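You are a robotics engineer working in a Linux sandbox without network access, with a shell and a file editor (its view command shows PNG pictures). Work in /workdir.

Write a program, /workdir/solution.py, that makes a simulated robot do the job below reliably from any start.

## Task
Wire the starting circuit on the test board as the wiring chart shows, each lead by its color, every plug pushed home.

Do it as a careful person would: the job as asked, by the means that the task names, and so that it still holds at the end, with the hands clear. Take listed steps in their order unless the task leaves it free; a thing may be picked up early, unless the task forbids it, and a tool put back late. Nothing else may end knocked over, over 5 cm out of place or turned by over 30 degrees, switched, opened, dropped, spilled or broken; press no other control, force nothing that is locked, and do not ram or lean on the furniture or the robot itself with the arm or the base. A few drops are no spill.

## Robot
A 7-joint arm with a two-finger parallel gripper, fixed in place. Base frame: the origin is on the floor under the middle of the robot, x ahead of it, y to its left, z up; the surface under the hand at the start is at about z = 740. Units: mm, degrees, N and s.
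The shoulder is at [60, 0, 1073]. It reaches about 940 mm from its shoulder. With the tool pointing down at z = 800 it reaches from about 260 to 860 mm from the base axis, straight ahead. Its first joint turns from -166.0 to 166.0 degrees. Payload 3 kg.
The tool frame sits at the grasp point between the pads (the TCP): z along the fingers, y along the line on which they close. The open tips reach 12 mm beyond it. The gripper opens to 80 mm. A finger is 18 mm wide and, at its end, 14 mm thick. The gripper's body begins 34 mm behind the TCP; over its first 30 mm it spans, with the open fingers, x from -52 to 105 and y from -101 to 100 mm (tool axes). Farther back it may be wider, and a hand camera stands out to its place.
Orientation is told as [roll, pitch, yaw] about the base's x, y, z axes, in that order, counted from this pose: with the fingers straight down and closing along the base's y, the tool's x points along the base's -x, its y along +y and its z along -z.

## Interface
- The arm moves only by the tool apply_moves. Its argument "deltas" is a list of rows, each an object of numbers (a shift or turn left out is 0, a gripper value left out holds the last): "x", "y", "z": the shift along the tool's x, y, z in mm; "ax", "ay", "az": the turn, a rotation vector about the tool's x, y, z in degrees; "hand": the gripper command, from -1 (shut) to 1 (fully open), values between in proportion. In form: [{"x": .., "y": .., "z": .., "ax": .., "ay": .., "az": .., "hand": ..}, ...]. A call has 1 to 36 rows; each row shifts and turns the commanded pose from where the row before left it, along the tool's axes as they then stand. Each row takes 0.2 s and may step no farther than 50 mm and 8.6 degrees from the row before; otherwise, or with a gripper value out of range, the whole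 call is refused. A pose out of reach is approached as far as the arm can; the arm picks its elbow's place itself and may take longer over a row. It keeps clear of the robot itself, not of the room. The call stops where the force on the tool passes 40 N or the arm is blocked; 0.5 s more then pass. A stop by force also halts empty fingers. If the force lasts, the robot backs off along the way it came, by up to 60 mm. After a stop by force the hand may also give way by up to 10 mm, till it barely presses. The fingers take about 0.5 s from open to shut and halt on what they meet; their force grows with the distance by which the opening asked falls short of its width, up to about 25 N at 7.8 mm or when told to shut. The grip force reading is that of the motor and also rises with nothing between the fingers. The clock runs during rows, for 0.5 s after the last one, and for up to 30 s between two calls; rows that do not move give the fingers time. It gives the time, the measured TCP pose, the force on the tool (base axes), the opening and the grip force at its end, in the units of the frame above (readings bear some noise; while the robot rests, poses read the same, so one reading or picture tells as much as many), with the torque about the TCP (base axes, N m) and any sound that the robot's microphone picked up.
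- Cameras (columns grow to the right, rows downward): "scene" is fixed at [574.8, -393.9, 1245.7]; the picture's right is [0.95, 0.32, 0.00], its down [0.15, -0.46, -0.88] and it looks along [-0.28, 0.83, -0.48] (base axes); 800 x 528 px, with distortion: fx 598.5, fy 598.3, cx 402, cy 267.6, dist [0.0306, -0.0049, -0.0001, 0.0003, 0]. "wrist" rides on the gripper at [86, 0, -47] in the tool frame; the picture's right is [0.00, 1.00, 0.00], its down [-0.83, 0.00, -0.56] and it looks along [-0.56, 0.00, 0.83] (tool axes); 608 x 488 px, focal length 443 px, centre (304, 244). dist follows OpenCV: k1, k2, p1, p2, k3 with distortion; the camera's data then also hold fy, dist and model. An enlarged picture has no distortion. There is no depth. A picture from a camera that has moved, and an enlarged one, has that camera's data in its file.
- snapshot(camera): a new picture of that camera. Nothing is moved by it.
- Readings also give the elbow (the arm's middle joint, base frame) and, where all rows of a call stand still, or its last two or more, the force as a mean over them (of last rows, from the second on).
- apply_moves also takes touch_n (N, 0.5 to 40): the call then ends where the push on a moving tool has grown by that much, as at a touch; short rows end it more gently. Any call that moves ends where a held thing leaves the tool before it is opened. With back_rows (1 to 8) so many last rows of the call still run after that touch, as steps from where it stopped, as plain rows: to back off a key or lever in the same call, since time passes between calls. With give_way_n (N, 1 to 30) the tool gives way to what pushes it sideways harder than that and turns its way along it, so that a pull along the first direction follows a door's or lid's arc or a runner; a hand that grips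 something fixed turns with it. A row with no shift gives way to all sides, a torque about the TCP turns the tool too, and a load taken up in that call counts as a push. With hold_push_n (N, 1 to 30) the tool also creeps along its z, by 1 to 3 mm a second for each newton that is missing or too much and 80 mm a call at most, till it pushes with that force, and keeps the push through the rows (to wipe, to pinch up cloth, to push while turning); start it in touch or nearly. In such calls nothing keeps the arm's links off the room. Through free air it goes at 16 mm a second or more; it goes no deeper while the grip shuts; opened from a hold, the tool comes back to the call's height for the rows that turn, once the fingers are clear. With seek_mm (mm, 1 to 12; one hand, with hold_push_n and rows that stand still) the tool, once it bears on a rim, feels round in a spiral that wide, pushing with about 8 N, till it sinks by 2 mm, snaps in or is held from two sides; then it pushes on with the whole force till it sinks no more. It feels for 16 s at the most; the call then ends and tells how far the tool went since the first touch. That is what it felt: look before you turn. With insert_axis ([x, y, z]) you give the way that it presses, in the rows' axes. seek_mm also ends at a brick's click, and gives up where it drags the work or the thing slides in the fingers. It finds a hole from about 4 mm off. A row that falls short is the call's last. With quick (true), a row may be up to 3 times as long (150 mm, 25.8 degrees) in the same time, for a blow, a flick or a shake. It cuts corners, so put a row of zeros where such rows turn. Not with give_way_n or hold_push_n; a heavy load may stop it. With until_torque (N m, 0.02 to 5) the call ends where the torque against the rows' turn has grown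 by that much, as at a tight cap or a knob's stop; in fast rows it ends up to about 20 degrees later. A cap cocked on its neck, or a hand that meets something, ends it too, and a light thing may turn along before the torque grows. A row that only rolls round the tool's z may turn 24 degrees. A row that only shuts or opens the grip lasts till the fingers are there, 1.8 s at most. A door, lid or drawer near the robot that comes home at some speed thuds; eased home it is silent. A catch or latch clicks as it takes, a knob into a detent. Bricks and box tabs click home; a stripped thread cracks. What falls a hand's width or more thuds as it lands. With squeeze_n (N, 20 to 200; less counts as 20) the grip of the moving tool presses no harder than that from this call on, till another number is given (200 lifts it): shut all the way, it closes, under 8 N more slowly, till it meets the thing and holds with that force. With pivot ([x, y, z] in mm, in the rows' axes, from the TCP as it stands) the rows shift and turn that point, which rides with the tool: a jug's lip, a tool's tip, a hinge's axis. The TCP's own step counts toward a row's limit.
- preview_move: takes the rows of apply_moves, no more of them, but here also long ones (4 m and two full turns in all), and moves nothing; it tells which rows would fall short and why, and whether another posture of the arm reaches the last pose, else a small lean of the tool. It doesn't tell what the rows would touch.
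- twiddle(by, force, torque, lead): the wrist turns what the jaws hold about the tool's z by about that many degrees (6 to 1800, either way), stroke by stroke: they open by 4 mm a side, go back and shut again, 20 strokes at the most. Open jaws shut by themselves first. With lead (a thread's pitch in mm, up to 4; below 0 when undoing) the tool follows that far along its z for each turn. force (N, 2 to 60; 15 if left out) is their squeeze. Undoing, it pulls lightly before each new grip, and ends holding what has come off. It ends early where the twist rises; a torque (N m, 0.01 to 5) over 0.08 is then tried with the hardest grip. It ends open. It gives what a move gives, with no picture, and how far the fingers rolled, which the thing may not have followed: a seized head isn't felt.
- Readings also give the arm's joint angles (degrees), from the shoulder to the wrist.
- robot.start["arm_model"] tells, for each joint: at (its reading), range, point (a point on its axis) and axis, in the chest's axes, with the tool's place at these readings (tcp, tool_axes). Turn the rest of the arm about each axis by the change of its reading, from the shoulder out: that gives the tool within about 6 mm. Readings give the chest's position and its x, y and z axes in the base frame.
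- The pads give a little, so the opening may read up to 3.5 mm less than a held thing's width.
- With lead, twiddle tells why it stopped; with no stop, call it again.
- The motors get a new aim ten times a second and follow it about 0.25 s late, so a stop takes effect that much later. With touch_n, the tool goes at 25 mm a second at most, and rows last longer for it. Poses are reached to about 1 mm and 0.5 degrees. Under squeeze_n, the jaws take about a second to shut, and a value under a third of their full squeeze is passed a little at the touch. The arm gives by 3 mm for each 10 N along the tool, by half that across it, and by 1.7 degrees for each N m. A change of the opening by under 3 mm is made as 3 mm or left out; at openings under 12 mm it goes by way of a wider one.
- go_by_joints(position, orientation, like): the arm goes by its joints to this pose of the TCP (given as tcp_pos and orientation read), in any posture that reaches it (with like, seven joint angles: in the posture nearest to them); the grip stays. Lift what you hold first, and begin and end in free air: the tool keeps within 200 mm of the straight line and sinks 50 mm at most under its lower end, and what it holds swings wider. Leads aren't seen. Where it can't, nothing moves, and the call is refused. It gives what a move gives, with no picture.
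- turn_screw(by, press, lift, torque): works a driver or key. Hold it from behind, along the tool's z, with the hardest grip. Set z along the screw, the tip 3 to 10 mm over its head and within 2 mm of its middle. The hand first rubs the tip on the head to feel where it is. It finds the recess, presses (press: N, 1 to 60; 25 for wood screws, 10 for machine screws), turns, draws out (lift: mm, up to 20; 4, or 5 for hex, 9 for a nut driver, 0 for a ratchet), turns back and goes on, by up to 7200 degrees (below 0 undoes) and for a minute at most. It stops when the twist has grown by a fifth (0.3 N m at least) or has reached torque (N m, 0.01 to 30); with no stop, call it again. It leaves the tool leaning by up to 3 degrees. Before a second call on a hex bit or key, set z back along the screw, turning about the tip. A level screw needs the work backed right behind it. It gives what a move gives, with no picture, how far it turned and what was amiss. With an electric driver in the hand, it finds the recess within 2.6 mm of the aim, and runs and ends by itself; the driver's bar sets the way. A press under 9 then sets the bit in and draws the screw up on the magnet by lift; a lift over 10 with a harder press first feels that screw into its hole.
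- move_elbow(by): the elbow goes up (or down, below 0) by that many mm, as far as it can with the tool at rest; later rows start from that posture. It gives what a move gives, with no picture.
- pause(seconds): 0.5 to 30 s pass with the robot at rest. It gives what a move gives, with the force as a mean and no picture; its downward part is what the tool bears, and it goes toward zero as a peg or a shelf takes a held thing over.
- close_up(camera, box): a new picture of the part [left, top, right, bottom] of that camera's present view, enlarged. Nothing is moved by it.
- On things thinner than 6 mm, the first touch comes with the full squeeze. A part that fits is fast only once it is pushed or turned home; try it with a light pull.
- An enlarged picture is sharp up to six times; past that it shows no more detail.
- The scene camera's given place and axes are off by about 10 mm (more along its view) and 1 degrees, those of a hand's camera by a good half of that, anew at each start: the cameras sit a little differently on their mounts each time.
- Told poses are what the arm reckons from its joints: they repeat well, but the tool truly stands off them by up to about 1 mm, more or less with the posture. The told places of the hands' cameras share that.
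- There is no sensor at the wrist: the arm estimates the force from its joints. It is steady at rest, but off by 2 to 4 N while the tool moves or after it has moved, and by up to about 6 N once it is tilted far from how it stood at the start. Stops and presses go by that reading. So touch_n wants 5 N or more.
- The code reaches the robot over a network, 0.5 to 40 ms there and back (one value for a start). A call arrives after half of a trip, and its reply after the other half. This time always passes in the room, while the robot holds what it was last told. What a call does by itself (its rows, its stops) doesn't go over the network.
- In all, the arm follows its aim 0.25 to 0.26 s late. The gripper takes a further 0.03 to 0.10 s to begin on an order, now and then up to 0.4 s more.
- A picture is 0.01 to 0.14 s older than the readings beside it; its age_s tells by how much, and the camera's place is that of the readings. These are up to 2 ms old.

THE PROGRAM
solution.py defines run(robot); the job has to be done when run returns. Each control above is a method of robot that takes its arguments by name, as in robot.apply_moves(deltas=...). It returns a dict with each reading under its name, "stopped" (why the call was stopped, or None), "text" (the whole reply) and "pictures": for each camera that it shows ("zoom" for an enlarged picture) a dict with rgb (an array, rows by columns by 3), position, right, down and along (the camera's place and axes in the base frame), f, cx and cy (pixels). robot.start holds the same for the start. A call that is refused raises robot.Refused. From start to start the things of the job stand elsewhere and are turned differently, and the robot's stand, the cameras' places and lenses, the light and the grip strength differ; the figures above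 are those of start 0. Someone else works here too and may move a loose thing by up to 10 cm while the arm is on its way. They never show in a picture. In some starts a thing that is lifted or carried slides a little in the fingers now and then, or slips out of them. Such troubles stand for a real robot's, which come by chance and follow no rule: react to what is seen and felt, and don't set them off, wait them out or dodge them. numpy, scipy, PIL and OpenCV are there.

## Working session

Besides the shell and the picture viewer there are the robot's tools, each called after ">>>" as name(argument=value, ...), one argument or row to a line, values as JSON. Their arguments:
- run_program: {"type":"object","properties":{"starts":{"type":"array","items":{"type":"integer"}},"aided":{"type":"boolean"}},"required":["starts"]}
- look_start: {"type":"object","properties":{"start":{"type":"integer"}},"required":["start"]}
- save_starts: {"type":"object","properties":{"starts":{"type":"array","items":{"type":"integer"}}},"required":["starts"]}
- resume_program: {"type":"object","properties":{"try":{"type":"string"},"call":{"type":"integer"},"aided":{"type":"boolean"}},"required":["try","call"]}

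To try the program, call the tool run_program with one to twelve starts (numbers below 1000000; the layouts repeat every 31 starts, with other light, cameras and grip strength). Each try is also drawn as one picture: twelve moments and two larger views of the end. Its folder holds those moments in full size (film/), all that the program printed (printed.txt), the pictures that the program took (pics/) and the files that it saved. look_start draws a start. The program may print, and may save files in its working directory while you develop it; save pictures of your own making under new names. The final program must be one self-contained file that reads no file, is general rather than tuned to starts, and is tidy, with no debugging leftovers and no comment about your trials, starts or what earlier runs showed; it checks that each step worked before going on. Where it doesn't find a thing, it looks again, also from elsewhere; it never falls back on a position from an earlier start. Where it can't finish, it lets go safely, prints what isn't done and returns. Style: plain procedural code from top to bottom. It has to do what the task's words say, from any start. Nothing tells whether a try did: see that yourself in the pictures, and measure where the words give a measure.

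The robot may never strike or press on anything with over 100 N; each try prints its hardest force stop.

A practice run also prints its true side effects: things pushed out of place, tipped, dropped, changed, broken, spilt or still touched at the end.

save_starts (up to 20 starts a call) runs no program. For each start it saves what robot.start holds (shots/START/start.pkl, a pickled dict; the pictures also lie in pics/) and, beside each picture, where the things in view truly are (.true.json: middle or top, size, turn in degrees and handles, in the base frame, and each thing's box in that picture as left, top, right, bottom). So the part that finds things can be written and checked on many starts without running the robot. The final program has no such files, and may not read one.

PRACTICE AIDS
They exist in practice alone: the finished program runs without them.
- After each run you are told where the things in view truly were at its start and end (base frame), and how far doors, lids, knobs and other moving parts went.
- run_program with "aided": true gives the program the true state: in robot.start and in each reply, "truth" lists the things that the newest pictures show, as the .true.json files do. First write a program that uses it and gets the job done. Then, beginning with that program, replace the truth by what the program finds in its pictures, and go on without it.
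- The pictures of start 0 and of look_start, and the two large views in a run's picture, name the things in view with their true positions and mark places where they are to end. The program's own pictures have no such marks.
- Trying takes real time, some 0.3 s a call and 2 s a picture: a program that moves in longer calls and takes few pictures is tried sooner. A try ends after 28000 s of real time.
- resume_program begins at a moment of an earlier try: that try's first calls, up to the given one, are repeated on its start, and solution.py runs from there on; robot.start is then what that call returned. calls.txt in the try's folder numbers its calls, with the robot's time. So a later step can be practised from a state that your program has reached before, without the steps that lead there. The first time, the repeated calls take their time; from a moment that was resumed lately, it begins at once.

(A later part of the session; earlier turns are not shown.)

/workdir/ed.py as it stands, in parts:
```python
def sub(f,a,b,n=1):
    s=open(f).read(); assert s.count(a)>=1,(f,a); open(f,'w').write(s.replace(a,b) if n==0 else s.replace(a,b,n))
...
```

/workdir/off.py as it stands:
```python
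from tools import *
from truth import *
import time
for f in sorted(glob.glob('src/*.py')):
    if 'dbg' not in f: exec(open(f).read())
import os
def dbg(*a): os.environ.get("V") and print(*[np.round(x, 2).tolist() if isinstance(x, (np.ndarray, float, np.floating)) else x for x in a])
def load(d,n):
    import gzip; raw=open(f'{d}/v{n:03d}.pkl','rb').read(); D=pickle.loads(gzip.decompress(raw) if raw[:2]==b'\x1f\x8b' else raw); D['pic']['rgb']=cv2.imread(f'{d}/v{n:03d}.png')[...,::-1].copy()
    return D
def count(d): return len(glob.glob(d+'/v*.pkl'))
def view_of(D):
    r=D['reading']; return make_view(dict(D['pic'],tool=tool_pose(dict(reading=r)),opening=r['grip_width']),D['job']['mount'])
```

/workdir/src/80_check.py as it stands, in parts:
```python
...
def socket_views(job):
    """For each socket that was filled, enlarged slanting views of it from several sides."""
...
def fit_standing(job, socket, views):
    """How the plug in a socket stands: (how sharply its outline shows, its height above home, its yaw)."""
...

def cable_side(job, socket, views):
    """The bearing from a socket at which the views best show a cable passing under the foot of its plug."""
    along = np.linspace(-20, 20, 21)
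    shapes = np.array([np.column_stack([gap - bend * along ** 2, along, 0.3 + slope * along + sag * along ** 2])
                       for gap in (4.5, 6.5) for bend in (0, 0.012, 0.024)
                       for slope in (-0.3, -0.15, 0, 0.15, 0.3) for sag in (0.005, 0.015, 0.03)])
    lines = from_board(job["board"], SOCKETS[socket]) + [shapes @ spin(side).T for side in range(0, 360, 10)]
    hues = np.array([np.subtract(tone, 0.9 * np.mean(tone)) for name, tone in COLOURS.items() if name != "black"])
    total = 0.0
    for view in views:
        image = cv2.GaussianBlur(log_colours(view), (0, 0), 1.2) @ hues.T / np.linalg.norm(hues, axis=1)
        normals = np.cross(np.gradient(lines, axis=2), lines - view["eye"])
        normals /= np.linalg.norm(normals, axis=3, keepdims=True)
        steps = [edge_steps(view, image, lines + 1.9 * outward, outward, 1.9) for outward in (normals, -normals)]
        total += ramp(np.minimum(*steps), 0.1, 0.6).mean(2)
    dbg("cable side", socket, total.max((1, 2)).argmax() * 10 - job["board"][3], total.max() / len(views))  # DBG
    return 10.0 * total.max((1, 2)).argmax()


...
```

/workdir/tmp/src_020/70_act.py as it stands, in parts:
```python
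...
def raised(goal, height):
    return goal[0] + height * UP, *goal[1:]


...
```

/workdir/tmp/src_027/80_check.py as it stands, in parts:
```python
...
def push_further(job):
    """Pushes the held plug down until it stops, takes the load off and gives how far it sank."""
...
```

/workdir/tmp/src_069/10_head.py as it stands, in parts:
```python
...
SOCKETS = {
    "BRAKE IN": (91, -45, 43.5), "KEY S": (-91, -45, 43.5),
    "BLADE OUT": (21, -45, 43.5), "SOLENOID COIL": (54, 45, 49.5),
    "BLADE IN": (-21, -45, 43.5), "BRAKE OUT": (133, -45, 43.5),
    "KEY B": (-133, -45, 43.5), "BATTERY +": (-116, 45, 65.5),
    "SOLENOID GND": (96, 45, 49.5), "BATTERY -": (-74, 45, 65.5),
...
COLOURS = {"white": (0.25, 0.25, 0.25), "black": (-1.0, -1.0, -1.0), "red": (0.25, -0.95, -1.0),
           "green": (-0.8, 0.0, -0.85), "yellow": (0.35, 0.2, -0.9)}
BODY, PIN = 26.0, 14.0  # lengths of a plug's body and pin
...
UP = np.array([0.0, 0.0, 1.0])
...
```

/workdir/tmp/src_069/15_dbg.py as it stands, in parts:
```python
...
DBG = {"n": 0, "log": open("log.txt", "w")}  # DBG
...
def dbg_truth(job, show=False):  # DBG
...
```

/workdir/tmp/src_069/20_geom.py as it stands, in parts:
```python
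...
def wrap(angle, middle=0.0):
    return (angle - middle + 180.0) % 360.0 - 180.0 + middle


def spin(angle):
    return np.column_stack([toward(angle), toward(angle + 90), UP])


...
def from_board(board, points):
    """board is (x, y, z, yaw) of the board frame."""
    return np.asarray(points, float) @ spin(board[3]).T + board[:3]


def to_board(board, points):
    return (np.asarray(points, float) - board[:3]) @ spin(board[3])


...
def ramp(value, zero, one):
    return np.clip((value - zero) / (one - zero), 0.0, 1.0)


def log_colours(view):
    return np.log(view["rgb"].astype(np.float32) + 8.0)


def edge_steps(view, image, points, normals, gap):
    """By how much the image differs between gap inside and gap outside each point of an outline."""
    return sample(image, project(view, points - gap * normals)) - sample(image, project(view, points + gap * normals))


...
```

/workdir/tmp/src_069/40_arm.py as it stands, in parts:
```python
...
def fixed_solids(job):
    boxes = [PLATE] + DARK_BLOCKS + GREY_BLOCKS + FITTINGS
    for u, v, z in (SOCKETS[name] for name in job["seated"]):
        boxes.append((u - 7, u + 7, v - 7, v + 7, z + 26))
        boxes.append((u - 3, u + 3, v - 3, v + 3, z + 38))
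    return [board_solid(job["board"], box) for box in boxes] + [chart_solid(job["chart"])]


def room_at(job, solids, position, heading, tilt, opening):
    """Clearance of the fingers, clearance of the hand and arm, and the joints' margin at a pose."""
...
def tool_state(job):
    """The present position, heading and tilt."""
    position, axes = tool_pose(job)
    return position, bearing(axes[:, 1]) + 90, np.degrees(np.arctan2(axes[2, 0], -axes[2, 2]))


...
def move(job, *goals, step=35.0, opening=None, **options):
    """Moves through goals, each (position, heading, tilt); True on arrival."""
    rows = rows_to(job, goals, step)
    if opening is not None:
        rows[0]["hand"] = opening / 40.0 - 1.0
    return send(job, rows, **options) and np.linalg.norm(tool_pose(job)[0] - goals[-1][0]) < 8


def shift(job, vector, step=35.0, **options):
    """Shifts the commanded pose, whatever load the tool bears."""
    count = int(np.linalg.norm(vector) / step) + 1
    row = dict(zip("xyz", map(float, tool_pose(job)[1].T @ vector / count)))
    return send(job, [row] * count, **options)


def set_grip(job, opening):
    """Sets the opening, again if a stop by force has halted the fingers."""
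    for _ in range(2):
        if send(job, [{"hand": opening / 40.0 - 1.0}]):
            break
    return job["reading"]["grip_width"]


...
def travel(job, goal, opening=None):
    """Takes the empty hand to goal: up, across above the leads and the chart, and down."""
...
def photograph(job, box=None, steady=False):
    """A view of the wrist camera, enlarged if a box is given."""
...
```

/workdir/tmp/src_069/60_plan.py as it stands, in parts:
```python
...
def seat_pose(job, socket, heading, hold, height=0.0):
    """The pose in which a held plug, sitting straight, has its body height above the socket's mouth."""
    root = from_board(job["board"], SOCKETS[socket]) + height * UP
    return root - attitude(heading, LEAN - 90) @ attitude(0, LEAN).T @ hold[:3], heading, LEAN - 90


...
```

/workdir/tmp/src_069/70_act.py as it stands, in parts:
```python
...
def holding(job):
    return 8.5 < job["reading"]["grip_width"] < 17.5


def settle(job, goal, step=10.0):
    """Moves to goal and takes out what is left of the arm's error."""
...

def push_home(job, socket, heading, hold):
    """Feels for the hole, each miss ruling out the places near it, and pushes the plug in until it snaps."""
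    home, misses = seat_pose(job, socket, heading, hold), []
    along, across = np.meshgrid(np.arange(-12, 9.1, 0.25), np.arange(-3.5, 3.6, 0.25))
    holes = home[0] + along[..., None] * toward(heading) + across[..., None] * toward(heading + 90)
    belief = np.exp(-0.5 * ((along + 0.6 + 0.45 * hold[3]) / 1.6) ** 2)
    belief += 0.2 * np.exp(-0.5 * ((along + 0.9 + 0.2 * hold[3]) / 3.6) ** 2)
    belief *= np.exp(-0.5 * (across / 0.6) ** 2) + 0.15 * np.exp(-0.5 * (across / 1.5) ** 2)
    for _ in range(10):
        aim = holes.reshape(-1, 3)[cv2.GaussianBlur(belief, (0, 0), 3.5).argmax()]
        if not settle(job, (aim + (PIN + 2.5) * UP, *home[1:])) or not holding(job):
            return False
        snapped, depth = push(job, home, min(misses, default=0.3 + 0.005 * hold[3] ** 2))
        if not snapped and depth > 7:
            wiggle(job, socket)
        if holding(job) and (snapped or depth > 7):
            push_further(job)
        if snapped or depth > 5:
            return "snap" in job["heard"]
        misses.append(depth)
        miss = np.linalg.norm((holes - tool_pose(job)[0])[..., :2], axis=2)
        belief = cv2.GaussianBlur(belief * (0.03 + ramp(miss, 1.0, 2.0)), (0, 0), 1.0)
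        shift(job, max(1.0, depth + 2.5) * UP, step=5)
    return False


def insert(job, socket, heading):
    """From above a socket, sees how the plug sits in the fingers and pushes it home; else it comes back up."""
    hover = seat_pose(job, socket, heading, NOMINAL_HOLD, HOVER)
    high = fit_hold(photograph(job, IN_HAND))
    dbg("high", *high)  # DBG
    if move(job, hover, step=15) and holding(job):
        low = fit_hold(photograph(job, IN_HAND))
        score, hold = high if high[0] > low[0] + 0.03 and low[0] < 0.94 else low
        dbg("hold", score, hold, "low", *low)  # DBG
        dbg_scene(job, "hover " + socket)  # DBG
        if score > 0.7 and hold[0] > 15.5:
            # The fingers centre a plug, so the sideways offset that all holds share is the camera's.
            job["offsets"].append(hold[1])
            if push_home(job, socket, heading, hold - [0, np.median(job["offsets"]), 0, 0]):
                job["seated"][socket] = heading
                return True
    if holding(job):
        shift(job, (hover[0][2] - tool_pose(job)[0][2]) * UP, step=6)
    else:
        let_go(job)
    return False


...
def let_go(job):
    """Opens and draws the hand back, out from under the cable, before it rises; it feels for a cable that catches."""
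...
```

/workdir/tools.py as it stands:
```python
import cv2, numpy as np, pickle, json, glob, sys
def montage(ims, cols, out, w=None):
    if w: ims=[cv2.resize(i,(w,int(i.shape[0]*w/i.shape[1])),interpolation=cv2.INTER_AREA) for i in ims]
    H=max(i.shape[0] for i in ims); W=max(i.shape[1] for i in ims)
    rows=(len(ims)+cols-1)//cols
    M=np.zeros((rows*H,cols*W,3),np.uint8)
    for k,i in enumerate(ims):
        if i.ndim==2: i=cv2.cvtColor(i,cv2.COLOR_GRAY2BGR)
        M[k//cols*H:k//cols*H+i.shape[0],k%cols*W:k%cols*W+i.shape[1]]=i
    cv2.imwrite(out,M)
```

```bash
cd /workdir && grep -n -E "zoom BRAKE OUT|check |cable side|from above|pressed|pop" runs/070_start146/log.txt | cut -c1-200 | grep -v zoom; awk '/cable side/{c++} c==1' runs/070_start146/log.txt | head -22 | cut -c1-150; python - <<'E'
import sys,re; sys.path.insert(0,'.')
from tools import *
d='runs/070_start146/'
ns=[int(l.split()[-1]) for l in open(d+'log.txt') if 'zoom BRAKE OUT' in l]
ns=[n for k,n in enumerate(ns) if k%5 in (1,2,3)]
ns=np.array(ns).reshape(-1,3).T.ravel()
montage([cv2.imread(d+'v%03d.png'%n) for n in ns],len(ns)//3,'tmp/m1.png',270)
E
```

```text
125:check 0.15 {'BRAKE IN': '0.76 1.0', 'KEY S': '0.72 1.0', 'SOLENOID COIL': '0.81 -0.0', 'BLADE OUT': '0.87 0.4', 'BRAKE OUT': '0.87 2.1', 'BLADE IN': '0.88 2.1', 'KEY B': '0.85 -0.3', 'BATTERY +': 
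126:from above BRAKE OUT [(1, -55, 0.0, np.float64(15.2)), (1, -145, 0.0, np.float64(14.8)), (1, 35, 0.0, np.float64(14.8))]
137:pressed 0.7 11.3
140:from above BLADE IN [(1, -5, 0.0, np.float64(15.2)), (1, 85, 0.0, np.float64(15.2)), (1, -95, 0.0, np.float64(15.2))]
155:pressed 2.4 12.0
286:check 0.5 {'BRAKE IN': '0.77 0.8', 'KEY S': '0.73 0.6', 'SOLENOID COIL': '0.78 0.0', 'BLADE OUT': '0.83 -0.4', 'BRAKE OUT': '0.87 2.4', 'BLADE IN': '0.78 0.0', 'KEY B': '0.81 -0.6', 'BATTERY +': '
287:cable side BRAKE OUT 254.91 0.25
288:from above BRAKE OUT [(4, -66, -26, np.float64(35.9)), (4, 114, 26, np.float64(35.9)), (4, -60, -26, np.float64(34.9))]
306:pressed 1.7 11.3
432:check 0.25 {'BRAKE IN': '0.75 0.8', 'KEY S': '0.74 0.7', 'SOLENOID COIL': '0.78 -0.0', 'BLADE OUT': '0.82 0.2', 'BRAKE OUT': '0.87 1.3', 'BLADE IN': '0.79 -0.4', 'KEY B': '0.81 -0.3', 'BATTERY +':
433:cable side BRAKE OUT 254.91 0.23
434:from above BRAKE OUT [(4, -67, -26, np.float64(41.7)), (4, 113, 26, np.float64(41.7)), (4, 119, 26, np.float64(41.1))]
452:pressed 2.0 11.5
580:check 0.44 {'BRAKE IN': '0.76 0.8', 'KEY S': '0.75 0.6', 'SOLENOID COIL': '0.79 -0.1', 'BLADE OUT': '0.84 -0.0', 'BRAKE OUT': '0.89 2.3', 'BLADE IN': '0.80 0.1', 'KEY B': '0.84 -0.3', 'BATTERY +':
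581:cable side BRAKE OUT 114.91 0.24
582:from above BRAKE OUT [(4, 85, -26, np.float64(42.2)), (4, -95, 26, np.float64(42.2)), (4, -89, 26, np.float64(41.1))]
599:pressed 2.0 14.7
726:check 0.17 {'BRAKE IN': '0.76 1.1', 'KEY S': '0.73 0.7', 'SOLENOID COIL': '0.77 0.2', 'BLADE OUT': '0.83 0.3', 'BRAKE OUT': '0.87 1.4', 'BLADE IN': '0.81 -0.3', 'KEY B': '0.81 -0.6', 'BATTERY +': 
727:from above BRAKE IN [(1, -68, 0.0, np.float64(15.2)), (1, -158, 0.0, np.float64(14.8)), (1, 22, 0.0, np.float64(14.8))]
739:pressed 0.7 11.3
742:cable side BRAKE OUT 114.91 0.26
743:from above BRAKE OUT [(4, -25, 26, np.float64(36.9)), (4, -91, 26, np.float64(34.2)), (4, 89, -26, np.float64(34.2))]
759:pressed 1.6 15.9
885:check 0.29 {'BRAKE IN': '0.75 0.8', 'KEY S': '0.73 1.0', 'SOLENOID COIL': '0.82 -0.3', 'BLADE OUT': '0.82 -0.1', 'BRAKE OUT': '0.86 3.1', 'BLADE IN': '0.80 0.1', 'KEY B': '0.80 -0.6', 'BATTERY +':
886:cable side BRAKE OUT 114.91 0.27
887:from above BRAKE OUT [(4, -88, 26, np.float64(40.6)), (4, 92, -26, np.float64(40.6)), (4, 86, -26, np.float64(39.5))]
904:pressed 1.3 11.5
1033:check 0.12 {'BRAKE IN': '0.72 1.0', 'KEY S': '0.71 0.7', 'SOLENOID COIL': '0.82 -0.1', 'BLADE OUT': '0.81 0.1', 'BRAKE OUT': '0.85 2.8', 'BLADE IN': '0.81 -0.2', 'KEY B': '0.81 -0.5', 'BATTERY +'
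cable side BRAKE OUT 254.91 0.25
from above BRAKE OUT [(4, -66, -26, np.float64(35.9)), (4, 114, 26, np.float64(35.9)), (4, -60, -26, np.float64(34.9))]
   mv t=1145.9 n=1 [-24.2, 137.1, 244.1] sw 189 tilt -15 F [-0.2, 0.4, -2.5] w 80.0 [58, 24, -8, 96, 2, 75, -186]  
   mv t=1151.6 n=26 [142.4, -69.0, 244.8] sw 43 tilt -26 F [2.3, 0.6, -1.9] w 21.6 [42, -23, -15, 162, 30, 23, -67]  
   mv t=1152.6 n=2 [143.6, -68.3, 193.7] sw 44 tilt -26 F [1.2, 0.4, -2.2] w 21.6 [52, -14, -22, 161, 44, 16, -81]  
   mv t=1153.5 n=2 [143.3, -67.2, 135.3] sw 44 tilt -26 F [2.0, 0.0, -0.6] w 21.6 [63, 0, -29, 156, 79, 15, -111]  
   mv t=1155.6 n=8 [132.9, -44.9, 78.9] sw 42 tilt -26 F [0.9, 0.0, -1.5] w 21.6 [62, 14, -26, 147, 100, 20, -127]  
   mv t=1156.3 n=1 [133.0, -44.8, 80.5] sw 42 tilt -26 F [0.2, -0.8, -1.4] w 21.6 [63, 14, -26, 147, 99, 20, -127]  
   mv t=1157.0 n=1 [132.4, -43.7, 80.7] sw 41 tilt -26 F [0.9, -0.9, -0.9] w 21.6 [63, 14, -26, 147, 98, 20, -125]  
   mv t=1159.9 n=12 [130.4, -39.1, 61.2] sw 41 tilt -26 F [0.0, -3.3, 8.4] w 21.6 [62, 19, -25, 145, 103, 21, -129]  
   mv t=1162.8 n=12 [139.0, -60.1, 57.3] sw 42 tilt -26 F [0.4, 0.1, -1.5] w 21.6 [61, 18, -26, 147, 106, 22, -134]  
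   mv t=1165.1 n=9 [133.4, -46.9, 67.2] sw 41 tilt -26 F [0.7, 0.2, -2.2] w 21.6 [62, 17, -25, 146, 102, 20, -129]  
   mv t=1165.8 n=1 [134.5, -47.3, 67.2] sw 42 tilt -26 F [1.0, -0.4, -1.9] w 21.6 [62, 17, -26, 146, 103, 21, -131]  
   mv t=1166.5 n=1 [134.1, -48.6, 67.0] sw 41 tilt -26 F [1.4, -0.4, -1.9] w 21.6 [62, 17, -26, 147, 103, 21, -131]  
   mv t=1167.2 n=1 [134.8, -47.7, 67.0] sw 42 tilt -26 F [1.2, -0.2, -1.9] w 21.6 [61, 17, -26, 146, 103, 21, -131]  
   mv t=1168.1 n=1 [134.4, -47.8, 67.4] sw 42 tilt -26 F [-1.1, -1.2, -0.6] w 11.3 [61, 17, -26, 146, 102, 21, -130]  
   mv t=1169.8 n=6 [134.4, -48.0, 65.7] sw 42 tilt -26 F [-3.9, -1.1, 12.9] w 11.3 [64, 17, -28, 146, 103, 22, -131]  
   mv t=1170.7 n=2 [134.3, -47.9, 65.7] sw 42 tilt -26 F [-2.1, -0.6, -0.9] w 11.3 [64, 17, -28, 146, 103, 22, -130]  
further 1.7                                                                             
pressed 1.7 11.3
   mv t=1171.6 n=1 [134.7, -47.0, 65.6] sw 42 tilt -26 F [1.3, -0.2, -1.3] w 23.2 [64, 17, -28, 146, 103, 22, -130]  
   mv t=1181.0 n=20 [156.8, -97.2, 275.6] sw 47 tilt -20 F [1.9, -1.0, -2.4] w 23.2 [30, -30, -8, 161, 18, 36, -60]  
```

View /workdir/tmp/m1.png

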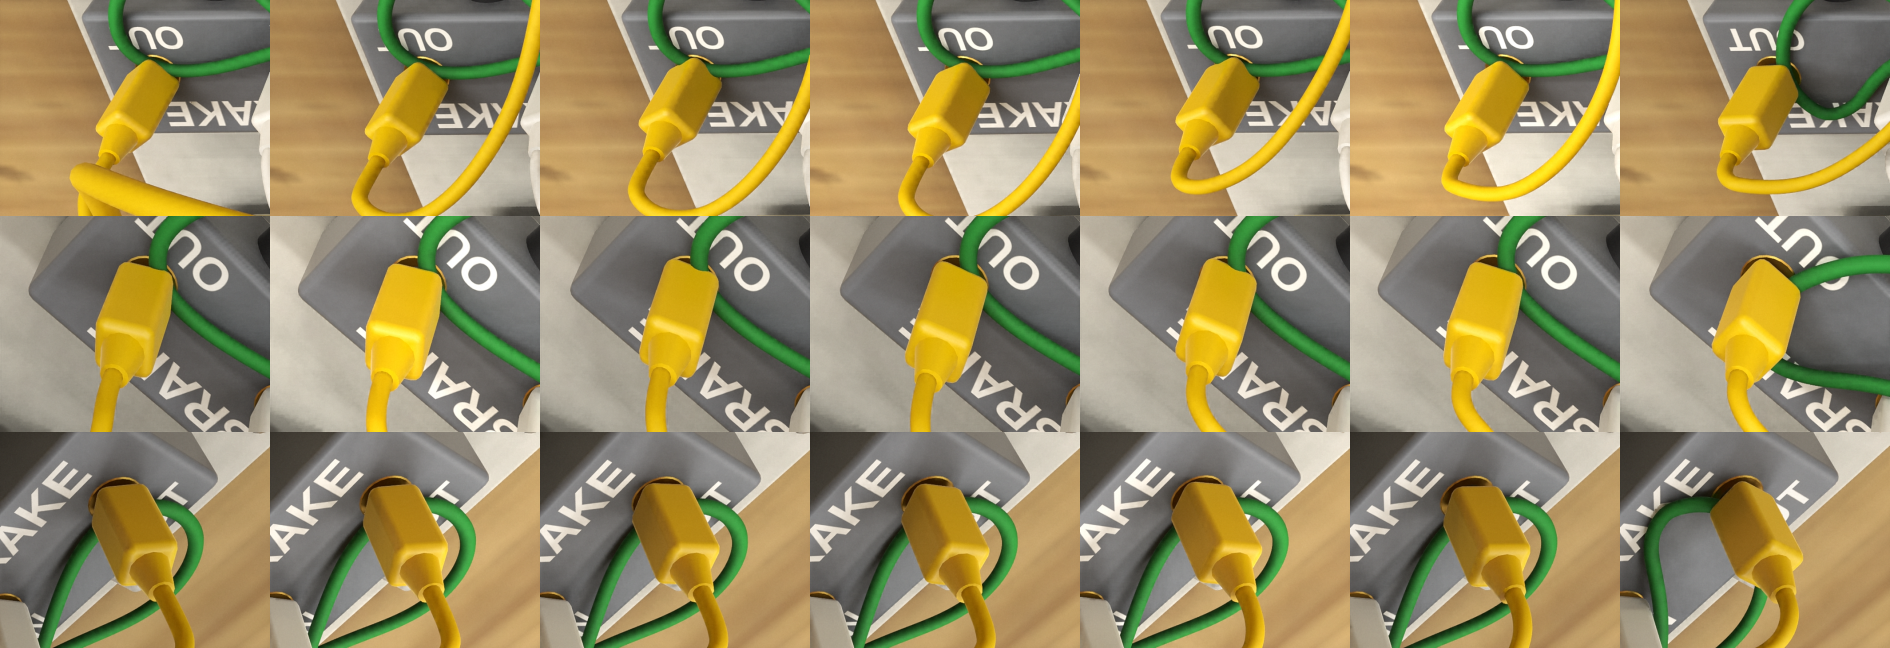

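```bash
cd /workdir
cp tmp/src_069/80_check.py src/80_check.py && python - <<'E'
import sys; sys.path.insert(0,'.')
from ed import *
f='src/70_act.py'
sub(f,'''def push_home(job, socket, heading, hold):
    """Feels for the hole, each miss ruling out the places near it, and pushes the plug in until it snaps."""
    home, misses = seat_pose(job, socket, heading, hold), []
''','''def push_home(job, socket, home, pitch):
    """Feels for the hole, each miss ruling out the places near it, and pushes the plug in until it snaps.

    home is the pose at which a straight plug would be seated; pitch is how far the plug is turned in the fingers.
    """
    heading, misses = home[1], []
''')
sub(f,"0.45 * hold[3]","0.45 * pitch"); sub(f,"0.2 * hold[3]","0.2 * pitch"); sub(f,"0.005 * hold[3] ** 2","0.005 * pitch ** 2")
sub(f,'''            if push_home(job, socket, heading, hold - [0, np.median(job["offsets"]), 0, 0]):
''','''            home = seat_pose(job, socket, heading, hold - [0, np.median(job["offsets"]), 0, 0])
            if push_home(job, socket, home, hold[3]):
''')
E
cat > tmp/code.txt <<'E'
name, height, side = "BRAKE OUT", 2.2, job["board"][3] + 255
mouth = from_board(job["board"], SOCKETS[name]); heading = side + 90
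grip = (mouth + (BODY - 3 + height) * UP, heading, 0.0)
travel(job, raised(grip, 120), opening=22); move(job, grip, step=8); settle(job, grip)
set_grip(job, 0)
home = raised(tool_state(job), -height)
shift(job, (PIN + 8) * UP, step=3)
photograph(job)
way = [home[0] + spin(side) @ [ahead, -9, PIN + up] for ahead, up in ((-6, 6), (-6, -2.5), (35, -2.5), (35, 10), (0, 10))]
move(job, (way[0], *home[1:]))
for leg in np.diff(way, axis=0):
    shift(job, leg, step=2.5, touch_n=20); photograph(job)
print(push_home(job, name, home, 0.0))
let_go(job)
job["seated"] = {name: 0}
views = socket_views(job)
print(fit_standing(job, name, views[name]))
E
python mkres.py runs/069_start146 70 "$(cat tmp/code.txt)"
```

```text
(no output)
```

>>> resume_program(
  try="069_start146",
  call=609,
)

```text
start 146: the program ran to its end; ended at 1062 s after 71 calls; force stops 0; side effects: none; picture: runs/071_start146/film.png
truly, at the start (base frame, mm): red jumper lead middle [113.0, 519.0, 743.0]; red bullet plug middle [27.0, 425.0, 746.0], turned -32.0 degrees; red bullet plug middle [64.0, 401.0, 746.0], turned -32.0 degrees; white jumper lead middle [766.0, 116.0, 743.0]; white bullet plug middle [638.0, 112.0, 746.0], turned -78.0 degrees; white bullet plug middle [647.0, 69.0, 746.0], turned -78.0 degrees; yellow jumper lead middle [264.0, 597.0, 743.0]; yellow bullet plug middle [170.0, 511.0, 746.0], turned -38.0 degrees; green jumper lead middle [85.0, 647.0, 743.0]; green bullet plug middle [-8.0, 559.0, 746.0], turned -37.0 degrees; green bullet plug middle [28.0, 533.0, 746.0], turned -37.0 degrees; black jumper lead middle [546.0, 196.0, 743.0]; black bullet plug middle [460.0, 102.0, 746.0], turned -33.0 degrees; black bullet plug middle [497.0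, 79.0, 746.0], turned -33.0 degrees; wiring chart middle [628.0, 543.0, 873.0], turned -36.0 degrees
truly, at the end (base frame, mm): red jumper lead middle [286.0, 373.0, 880.0]; red bullet plug middle [318.0, 468.0, 813.0], turned -55.0 degrees; red bullet plug middle [243.0, 416.0, 791.0], turned 154.0 degrees; white jumper lead middle [392.0, 380.0, 824.0]; white bullet plug middle [272.0, 387.0, 791.0], turned -1.0 degrees; white bullet plug middle [401.0, 258.0, 791.0], turned -23.0 degrees; yellow jumper lead middle [329.0, 248.0, 869.0]; yellow bullet plug middle [322.0, 337.0, 793.0], turned -50.0 degrees; yellow bullet plug middle [431.0, 228.0, 791.0], turned -97.0 degrees; green jumper lead middle [385.0, 269.0, 807.0]; green bullet plug middle [351.0, 308.0, 791.0], turned -35.0 degrees; green bullet plug middle [438.0, 348.0, 797.0], turned 159.0 degrees; black jumper lead middle [367.0, 337.0, 848.0]; black bullet plug middle [348.0, 438.0, 812.0], turned 60.0 degrees; black bullet plug middle [468.0, 318.0, 797.0], turned 125.0 degrees; wiring chart middle [628.0, 543.0, 873.0], turned -36.0 degrees
True
(0.8465605026960373, np.float64(0.7749999999999999), np.float64(83.625))
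```

```bash
cd /workdir && head -48 runs/071_start146/log.txt | cut -c1-150; python - <<'E'
import sys,re; sys.path.insert(0,'.')
from tools import *
d='runs/071_start146/'
ns=[int(l.split()[-1]) for l in open(d+'log.txt') if 'zoom BRAKE OUT' in l]
ims=[cv2.imread(d+'v%03d.png'%n)[200:440,154:454] for n in range(1,6)]+[cv2.imread(d+'v%03d.png'%n) for n in ns]
ims=[cv2.resize(i,(380,305)) for i in ims]
montage(ims,5,'tmp/m1.png')
E
```

```text
   mv t=979.5 n=1 [-91.9, 111.2, 275.9] sw 188 tilt -19 F [0.2, 1.6, -1.6] w 23.0 [52, 22, 6, 94, -3, 84, -181]  
   mv t=984.0 n=19 [132.5, -45.1, 246.0] sw 92 tilt 1 F [-0.2, 1.4, -1.8] w 23.0 [34, -12, -2, 146, -1, 46, -87]  
   mv t=984.9 n=2 [133.0, -45.0, 188.5] sw 92 tilt 0 F [0.8, 0.5, -1.0] w 23.0 [34, -6, -2, 149, 0, 36, -88]  
   mv t=988.4 n=15 [132.7, -45.0, 68.3] sw 93 tilt 0 F [0.2, 0.9, -0.7] w 23.0 [36, 14, -4, 149, 3, 17, -91]  
   mv t=989.1 n=1 [132.7, -45.0, 68.6] sw 92 tilt 0 F [-0.5, 0.6, -1.4] w 23.0 [36, 14, -4, 149, 3, 17, -91]  
   mv t=990.0 n=1 [132.6, -44.9, 69.0] sw 92 tilt 0 F [0.1, 0.8, -0.6] w 15.6 [36, 14, -4, 149, 3, 17, -91]  
   mv t=992.1 n=8 [133.1, -45.3, 90.3] sw 92 tilt 0 F [1.4, 0.2, -3.4] w 15.6 [36, 10, -4, 150, 2, 20, -90] pop 
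   pic 1
   mv t=993.8 n=1 [125.9, -37.1, 87.0] sw 91 tilt 0 F [0.6, -1.3, -2.2] w 15.6 [37, 11, -4, 148, 2, 20, -89]  
   mv t=995.1 n=4 [125.6, -36.8, 80.5] sw 91 tilt 0 F [0.1, 0.7, 1.4] w 15.6 [37, 13, -4, 148, 2, 19, -89]  
   pic 2
   mv t=1000.0 n=17 [114.6, -76.1, 78.9] sw 91 tilt 0 F [1.2, 1.1, -2.9] w 15.6 [37, 8, -4, 156, 2, 16, -88]  
   pic 3
   mv t=1002.8 n=6 [114.4, -76.2, 91.6] sw 91 tilt 0 F [1.3, 0.4, -3.2] w 15.6 [37, 6, -4, 156, 1, 18, -88]  
   pic 4
   mv t=1007.3 n=15 [124.2, -42.6, 91.6] sw 91 tilt 0 F [0.1, -0.3, -2.9] w 15.6 [36, 10, -3, 150, 2, 20, -88]  
   pic 5
   mv t=1009.2 n=2 [132.2, -45.1, 83.6] sw 92 tilt 0 F [-0.2, 0.5, -1.9] w 15.6 [35, 11, -3, 150, 2, 19, -90]  
   mv t=1010.5 n=4 [132.5, -44.9, 77.4] sw 92 tilt 0 F [0.5, -0.8, 0.4] w 15.6 [35, 12, -3, 149, 2, 18, -90]  
   step -0.14 3.4 4.3
   mv t=1011.6 n=3 [132.4, -44.8, 73.1] sw 92 tilt 0 F [0.7, -2.9, 2.1] w 15.6 [35, 13, -3, 149, 2, 18, -90]  
   step -0.31 7.7 8.9
   mv t=1012.7 n=3 [132.5, -44.8, 71.4] sw 92 tilt 0 F [-0.8, -4.5, 10.3] w 15.6 [35, 14, -3, 149, 2, 17, -90]  
   step -0.17 9.4 13.4
   mv t=1013.6 n=2 [132.7, -44.7, 70.6] sw 92 tilt 0 F [-2.1, -3.0, 12.9] w 15.6 [35, 14, -3, 149, 2, 17, -90]  
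   step 0.01 10.2 15.3
   mv t=1014.5 n=2 [132.7, -44.8, 67.6] sw 92 tilt -0 F [-3.1, 5.0, 7.4] w 15.6 [34, 14, -2, 149, 3, 17, -91] snap 
   step 0.05 13.2 16.3
probe [0.05, 0.09, 0.8] asked 16.3      snap [-3.1, 5.0, 7.4]
   mv t=1015.4 n=2 [132.7, -44.8, 67.6] sw 92 tilt -0 F [-1.6, 6.3, 1.4] w 15.6 [34, 14, -2, 149, 3, 16, -91]  
   mv t=1017.1 n=6 [133.0, -44.7, 66.7] sw 92 tilt -0 F [-5.5, 3.6, 17.5] w 15.6 [34, 14, -2, 149, 3, 16, -91]  
   mv t=1018.2 n=3 [133.1, -44.8, 66.7] sw 92 tilt -0 F [-0.5, 6.7, -1.5] w 15.6 [34, 14, -2, 149, 3, 16, -91]  
further 0.9      snap   
   mv t=1019.6 n=1 [132.8, -44.8, 66.9] sw 92 tilt -0 F [0.2, 0.5, -1.0] w 22.8 [34, 14, -2, 149, 2, 16, -90]  
   mv t=1028.5 n=18 [135.6, -45.2, 275.4] sw 92 tilt -0 F [-0.5, 0.2, -2.4] w 22.8 [33, -15, -2, 144, 0, 51, -88]  
   mv t=1029.2 n=1 [135.6, -45.2, 275.2] sw 92 tilt -0 F [-0.5, 0.2, -2.5] w 22.8 [33, -15, -2, 144, 0, 51, -88]  
   mv t=1033.7 n=20 [-106.4, -89.6, 244.3] sw -63 tilt -15 F [0.4, -1.1, -1.2] w 79.8 [21, -30, 51, 155, 13, 41, 64]  
   mv t=1034.4 n=1 [-107.5, -89.3, 229.4] sw -63 tilt -15 F [0.2, -0.7, 0.0] w 79.8 [19, -28, 53, 156, 12, 38, 65]  
   pic 6
   pic 7
   zoom BRAKE OUT -140 7
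   mv t=1036.2 n=1 [-108.1, -89.4, 244.8] sw -63 tilt -15 F [0.7, -0.3, -1.9] w 79.8 [21, -30, 51, 155, 13, 41, 64]  
   mv t=1037.9 n=0 [-107.5, -89.6, 244.2] sw -63 tilt -15 F [0.4, 0.2, -1.1] w 79.8 [64, -19, 5, 154, -19, 42, 88]  
   mv t=1040.0 n=8 [-0.5, -116.8, 245.3] sw 1 tilt -8 F [0.7, 0.6, -3.0] w 79.8 [70, -34, -22, 165, -20, 40, 19]  
   mv t=1040.7 n=1 [-0.6, -116.6, 245.2] sw 1 tilt -8 F [0.0, -0.2, -2.6] w 79.8 [70, -34, -22, 165, -20, 40, 20]  
   pic 8
   pic 9
   zoom BRAKE OUT -90 9
```

View /workdir/tmp/m1.png

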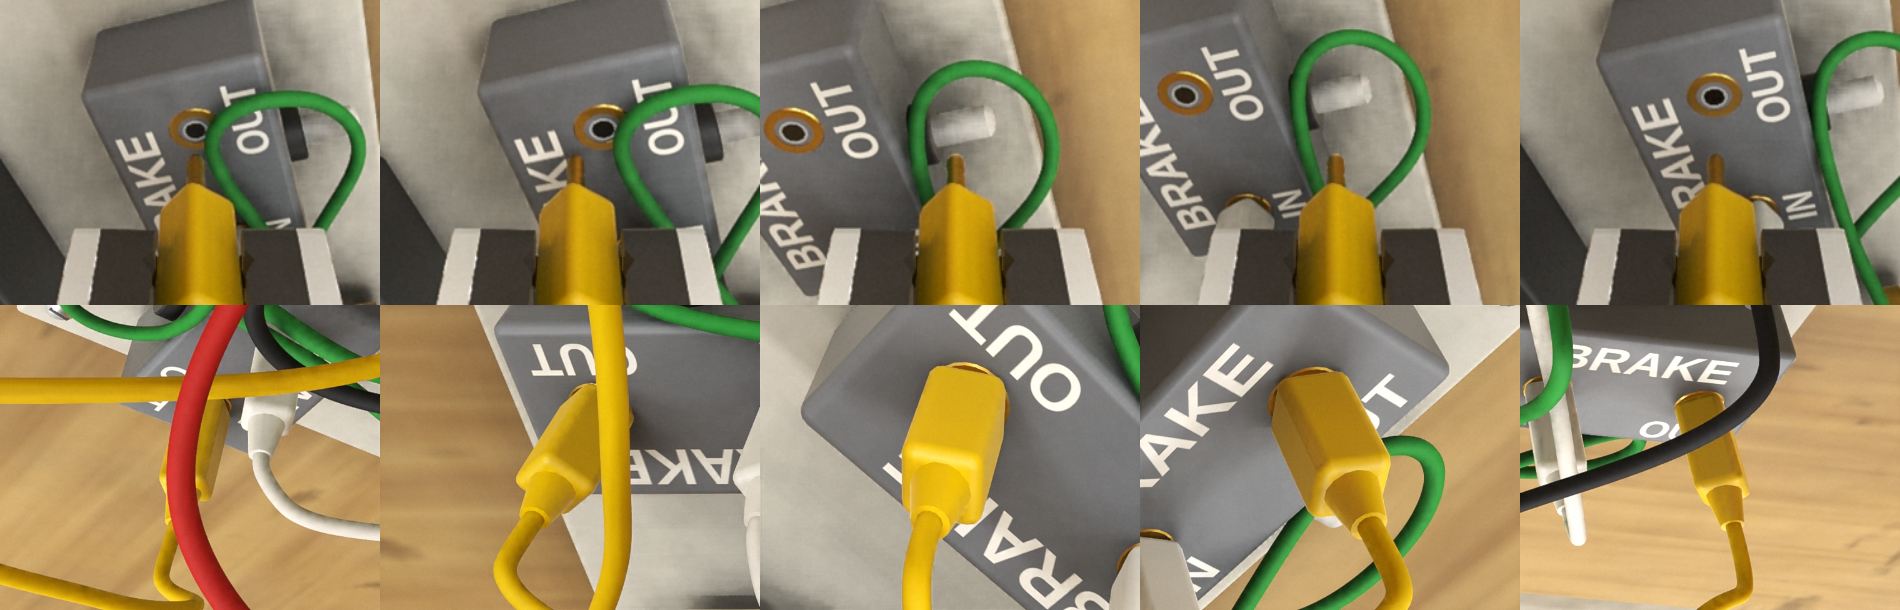

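```bash
cd /workdir && python - <<'E'
import sys; sys.path.insert(0,'.')
from ed import *
f='src/80_check.py'
s=open(f).read()
a=s.index('def cable_side')
new='''def cable_side(view, mouth):
    """The bearing from an empty socket at which the view best shows a cable passing close by."""
    along = np.linspace(-14, 14, 15)
    shapes = np.array([np.column_stack([gap + bend * along ** 2, along, np.ones(15)])
                       for gap in np.arange(1, 9) for bend in np.linspace(-0.036, 0.036, 7)])
    lines = mouth + [shapes @ spin(side).T for side in range(0, 360, 10)]
    hues = np.array([np.subtract(tone, 0.9 * np.mean(tone)) for tone in COLOURS.values()])
    image = cv2.GaussianBlur(log_colours(view), (0, 0), 1.0) @ hues.T / np.linalg.norm(hues, axis=1)
    normals = np.cross(np.gradient(lines, axis=2), lines - view["eye"])
    normals /= np.linalg.norm(normals, axis=3, keepdims=True)
    steps = [edge_steps(view, image, lines + 1.9 * outward, outward, 1.0) for outward in (normals, -normals)]
    scores = ramp(np.minimum(*steps), 0.1, 0.5).mean(2).max((1, 2))
    dbg("cable side", scores.argmax() * 10, scores.max(), ramp(np.minimum(*steps), 0.1, 0.5).mean(2).max((0, 1)))  # DBG
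    return 10.0 * scores.argmax()


def reseat(job, socket, solids, home):
    """Pulls out a plug that stands on a cable, rakes the cable away with its pin and pushes the plug home."""
    if not (shift(job, (PIN + 25) * UP, step=3) and holding(job)):
        return False
    side = cable_side(photograph(job), from_board(job["board"], SOCKETS[socket]))
    ways = ([(home[0] + spin(side + veer) @ [ahead, aside, PIN + up], *home[1:])
             for ahead, up in ((-7, 10), (-7, -2.5), (reach, -2.5), (reach, 12), (0, 12))]
            for reach in (35, 25, 17) for veer in (0, 30, -30) for aside in (9, -9))
    way = next((way for way in ways if min(min(room_at(job, solids, *goal, 12)) for goal in way) > 2), [])
    dbg("rake", wrap(side - job["board"][3]), [to_board(job["board"], goal[0]).round().tolist() for goal in way[1:3]])  # DBG
    if way and settle(job, way[0]):
        for leg in np.diff([goal[0] for goal in way], axis=0):
            shift(job, leg, step=2.5, touch_n=20)
    photograph(job)  # DBG
    return push_home(job, socket, home, 0.0)


def press(job, socket, height, yaw, again):
    """Grips a seated plug from above and pushes it home; if that has been tried before, it is pulled out first.

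    Gives how far it still sank, or None if there is no plug.
    """
    solids = fixed_solids(dict(job, seated=[name for name in job["seated"] if name != socket]))
    top, sunk = from_board(job["board"], SOCKETS[socket]) + (BODY - 2) * UP, PIN

    def value(heading):
        fingers, hand, margin = room_at(job, solids, top, heading, 0.0, 23)
        room = min(2 * fingers, hand, margin - 3, 14)
        return room + 0.05 * min(hand, margin, 40) - 0.1 * abs(wrap(4 * (heading - yaw))) / 4

    grip = top + height * UP, max(yaw + np.arange(0, 360, 6), key=value), 0.0
    dbg("from above", socket, wrap(grip[1] - job["board"][3]), value(grip[1]))  # DBG
    if travel(job, raised(grip, 120), opening=22) and settle(job, grip, 8.0):
        job["heard"] = ""
        set_grip(job, 0)
        if not holding(job):
            sunk = None
        elif not again and "pop" not in job["heard"]:
            sunk = push_further(job)
        elif reseat(job, socket, solids, raised(tool_state(job), -height)):
            sunk = 0.0
        dbg("pressed", sunk, job["reading"]["grip_width"])  # DBG
    let_go(job)
    return sunk


def check_board(job):
    """Looks at every plug that was put in, presses those that stand high and strikes off those that are out.

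    Gives the sockets whose plugs it could not confirm to be home.
    """
    pressed, doubtful = {}, []
    for rounds_left in range(6, -1, -1):
        job["popped"], views = False, socket_views(job)
        seen = {name: fit_standing(job, name, views[name]) if views[name] else (0.0, 0.0, 0.0) for name in views}
        clear = {name: height for name, (score, height, _) in seen.items() if score > 0.65}
        level = np.clip(np.percentile(list(clear.values()) or [0], 35), -0.2, 0.6)
        dbg_truth(job, True); dbg("check", level, {name: "%.2f %.1f" % (score, height - level) for name, (score, height, _) in seen.items()})  # DBG
        firm = [name for name, sunk in pressed.items() if sunk < 1.5]
        doubtful = [name for name in seen
                    if (clear[name] - level > (1.4 if name in firm else 1.0) if name in clear else name not in firm)]
        if not doubtful or not rounds_left:
            break
        for name in doubtful:
            if name in clear:
                pressed[name] = press(job, name, clear[name] - level, seen[name][2], name in pressed)
            else:
                pressed[name] = press(job, name, 2.0, job["seated"][name], False)
            if pressed[name] is None:
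                del job["seated"][name], pressed[name]
    return doubtful
'''
open(f,'w').write(s[:a]+new)
E
grep -n "def edge_steps" -A10 src/*.py | cut -c1-170; cat > tmp/t_cs.py <<'E'
import sys,os; sys.path.insert(0,'.'); os.environ['V']='1'
from off import *
for n in (1,2,3,5):
    D=load('runs/071_start146',n); j=D['job']; t=time.time()
    print(n, wrap(cable_side(view_of(D), from_board(j['board'],SOCKETS['BRAKE OUT']))-j['board'][3]), time.time()-t)
E
python tmp/t_cs.py
```

```text
src/20_geom.py:86:def edge_steps(view, image, points, normals, gap):
src/20_geom.py-87-    """By how much the image differs between gap inside and gap outside each point of an outline."""
src/20_geom.py-88-    return sample(image, project(view, points - gap * normals)) - sample(image, project(view, points + gap * normals))
src/20_geom.py-89-
src/20_geom.py-90-
src/20_geom.py-91-def climb(scores, start, steps, rounds):
src/20_geom.py-92-    """Pattern search for the top of a function that scores many points at once: (score, point)."""
src/20_geom.py-93-    moves = np.stack(np.meshgrid(*[[0, -step, step] if step else [0] for step in steps]), -1).reshape(-1, len(steps))
src/20_geom.py-94-    best, size = np.array(start, float), 1.0
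src/20_geom.py-95-    for _ in range(rounds):
src/20_geom.py-96-        values = scores(best + size * moves)
cable side 200 0.69 [0.3, 0.49, 0.36, 0.69, 0.38]
1 -115.09228697855826 0.03076481819152832
cable side 190 0.77 [0.26, 0.47, 0.32, 0.77, 0.34]
2 -125.09228697855826 0.01444244384765625
cable side 340 0.35 [0.35, 0.23, 0.12, 0.05, 0.14]
3 24.907713021441737 0.015663623809814453
cable side 20 0.25 [0.23, 0.25, 0.13, 0.04, 0.14]
5 64.90771302144174 0.015261650085449219
```

```bash
cd /workdir && python mkres.py runs/069_start146 70 'print(check_board(job))'; ls runs | tr '\n' ' ' | fold -w 200 | tail -22
```

```text
003_start0 004_start0 005_start0 006_start0 007_start0 008_start0 009_start0 010_start0 011_start0 012_start1 012_start12 012_start13 012_start24 012_start25 012_start7 013_start0 013_start2 014_start
0 015_start0 015_start2 016_start0 017_start0 018_start0 019_start0 019_start2 020_start2 020_start3 020_start4 021_start10 021_start11 021_start4 021_start5 021_start6 021_start7 021_start8 021_start
9 022_start10 023_start10 024_start10 024_start11 024_start12 024_start13 024_start14 024_start6 024_start8 024_start9 025_start10 025_start11 025_start14 025_start15 025_start16 025_start17 025_start
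6 025_start8 026_start8 027_start15 027_start18 027_start19 027_start20 027_start21 027_start6 028_start21 029_start21 030_start21 031_start22 031_start23 031_start26 031_start27 031_start28 031_start
29 031_start30 031_start50 032_start26 033_start28 034_start26 035_start28 036_start29 037_start50 038_start32 038_start54 038_start55 038_start56 038_start57 038_start59 039_start23 039_start26 039_s
tart28 039_start56 040_start23 040_start26 040_start28 041_start32 042_start62 042_start63 042_start64 042_start65 042_start66 042_start67 042_start68 042_start69 042_start70 042_start71 043_start72 0
43_start73 043_start74 043_start75 043_start76 043_start77 043_start78 043_start79 043_start80 043_start81 044_start72 044_start75 045_start75 046_start26 047_start28 048_start26 049_start28 050_start
54 051_start72 052_start72 053_start72 054_start72 055_start72 056_start26 057_start72 058_start72 059_start15 060_start62 060_start63 060_start64 060_start65 060_start66 060_start67 061_start62 062_s
tart82 062_start83 062_start84 062_start85 062_start86 062_start87 062_start88 062_start89 062_start90 062_start91 062_start92 063_start100 063_start101 063_start102 063_start103 063_start88 063_start
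93 063_start94 063_start95 063_start96 063_start97 063_start98 063_start99 064_start104 064_start105 064_start106 064_start107 064_start108 064_start109 064_start110 064_start111 064_start112 064_star
t113 064_start114 064_start115 065_start108 066_start108 067_start108 068_start115 069_start116 069_start117 069_start118 069_start119 069_start120 069_start121 069_start122 069_start123 069_start133 
069_start139 069_start141 069_start146 070_start146 071_start146 
```

>>> resume_program(
  try="069_start146",
  call=609,
)

```text
start 146: the program ran to its end; ended at 1278 s after 366 calls; force stops 1, the hardest at 45 N; side effects: none; picture: runs/072_start146/film.png
truly, at the start (base frame, mm): red jumper lead middle [113.0, 519.0, 743.0]; red bullet plug middle [27.0, 425.0, 746.0], turned -32.0 degrees; red bullet plug middle [64.0, 401.0, 746.0], turned -32.0 degrees; white jumper lead middle [766.0, 116.0, 743.0]; white bullet plug middle [638.0, 112.0, 746.0], turned -78.0 degrees; white bullet plug middle [647.0, 69.0, 746.0], turned -78.0 degrees; yellow jumper lead middle [264.0, 597.0, 743.0]; yellow bullet plug middle [170.0, 511.0, 746.0], turned -38.0 degrees; green jumper lead middle [85.0, 647.0, 743.0]; green bullet plug middle [-8.0, 559.0, 746.0], turned -37.0 degrees; green bullet plug middle [28.0, 533.0, 746.0], turned -37.0 degrees; black jumper lead middle [546.0, 196.0, 743.0]; black bullet plug middle [460.0, 102.0, 746.0], turned -33.0 degrees; black bullet plug middle [497.0, 79.0, 746.0], turned -33.0 degrees; wiring chart middle [628.0, 543.0, 873.0], turned -36.0 degrees
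truly, at the end (base frame, mm): red jumper lead middle [294.0, 367.0, 859.0]; red bullet plug middle [318.0, 468.0, 813.0], turned -55.0 degrees; red bullet plug middle [243.0, 416.0, 791.0], turned 154.0 degrees; white jumper lead middle [392.0, 379.0, 825.0]; white bullet plug middle [272.0, 387.0, 791.0], turned -1.0 degrees; white bullet plug middle [401.0, 258.0, 791.0], turned -21.0 degrees; yellow jumper lead middle [330.0, 242.0, 775.0]; yellow bullet plug middle [322.0, 337.0, 791.0], turned -49.0 degrees; yellow bullet plug middle [412.0, 236.0, 792.0], turned -168.0 degrees; green jumper lead middle [384.0, 272.0, 807.0]; green bullet plug middle [351.0, 308.0, 791.0], turned -35.0 degrees; green bullet plug middle [438.0, 348.0, 797.0], turned 159.0 degrees; black jumper lead middle [369.0, 337.0, 844.0]; black bullet plug middle [348.0, 438.0, 812.0], turned 60.0 degrees; black bullet plug middle [468.0, 318.0, 797.0], turned 124.0 degrees; wiring chart middle [628.0, 543.0, 873.0], turned -36.0 degrees
[]
```

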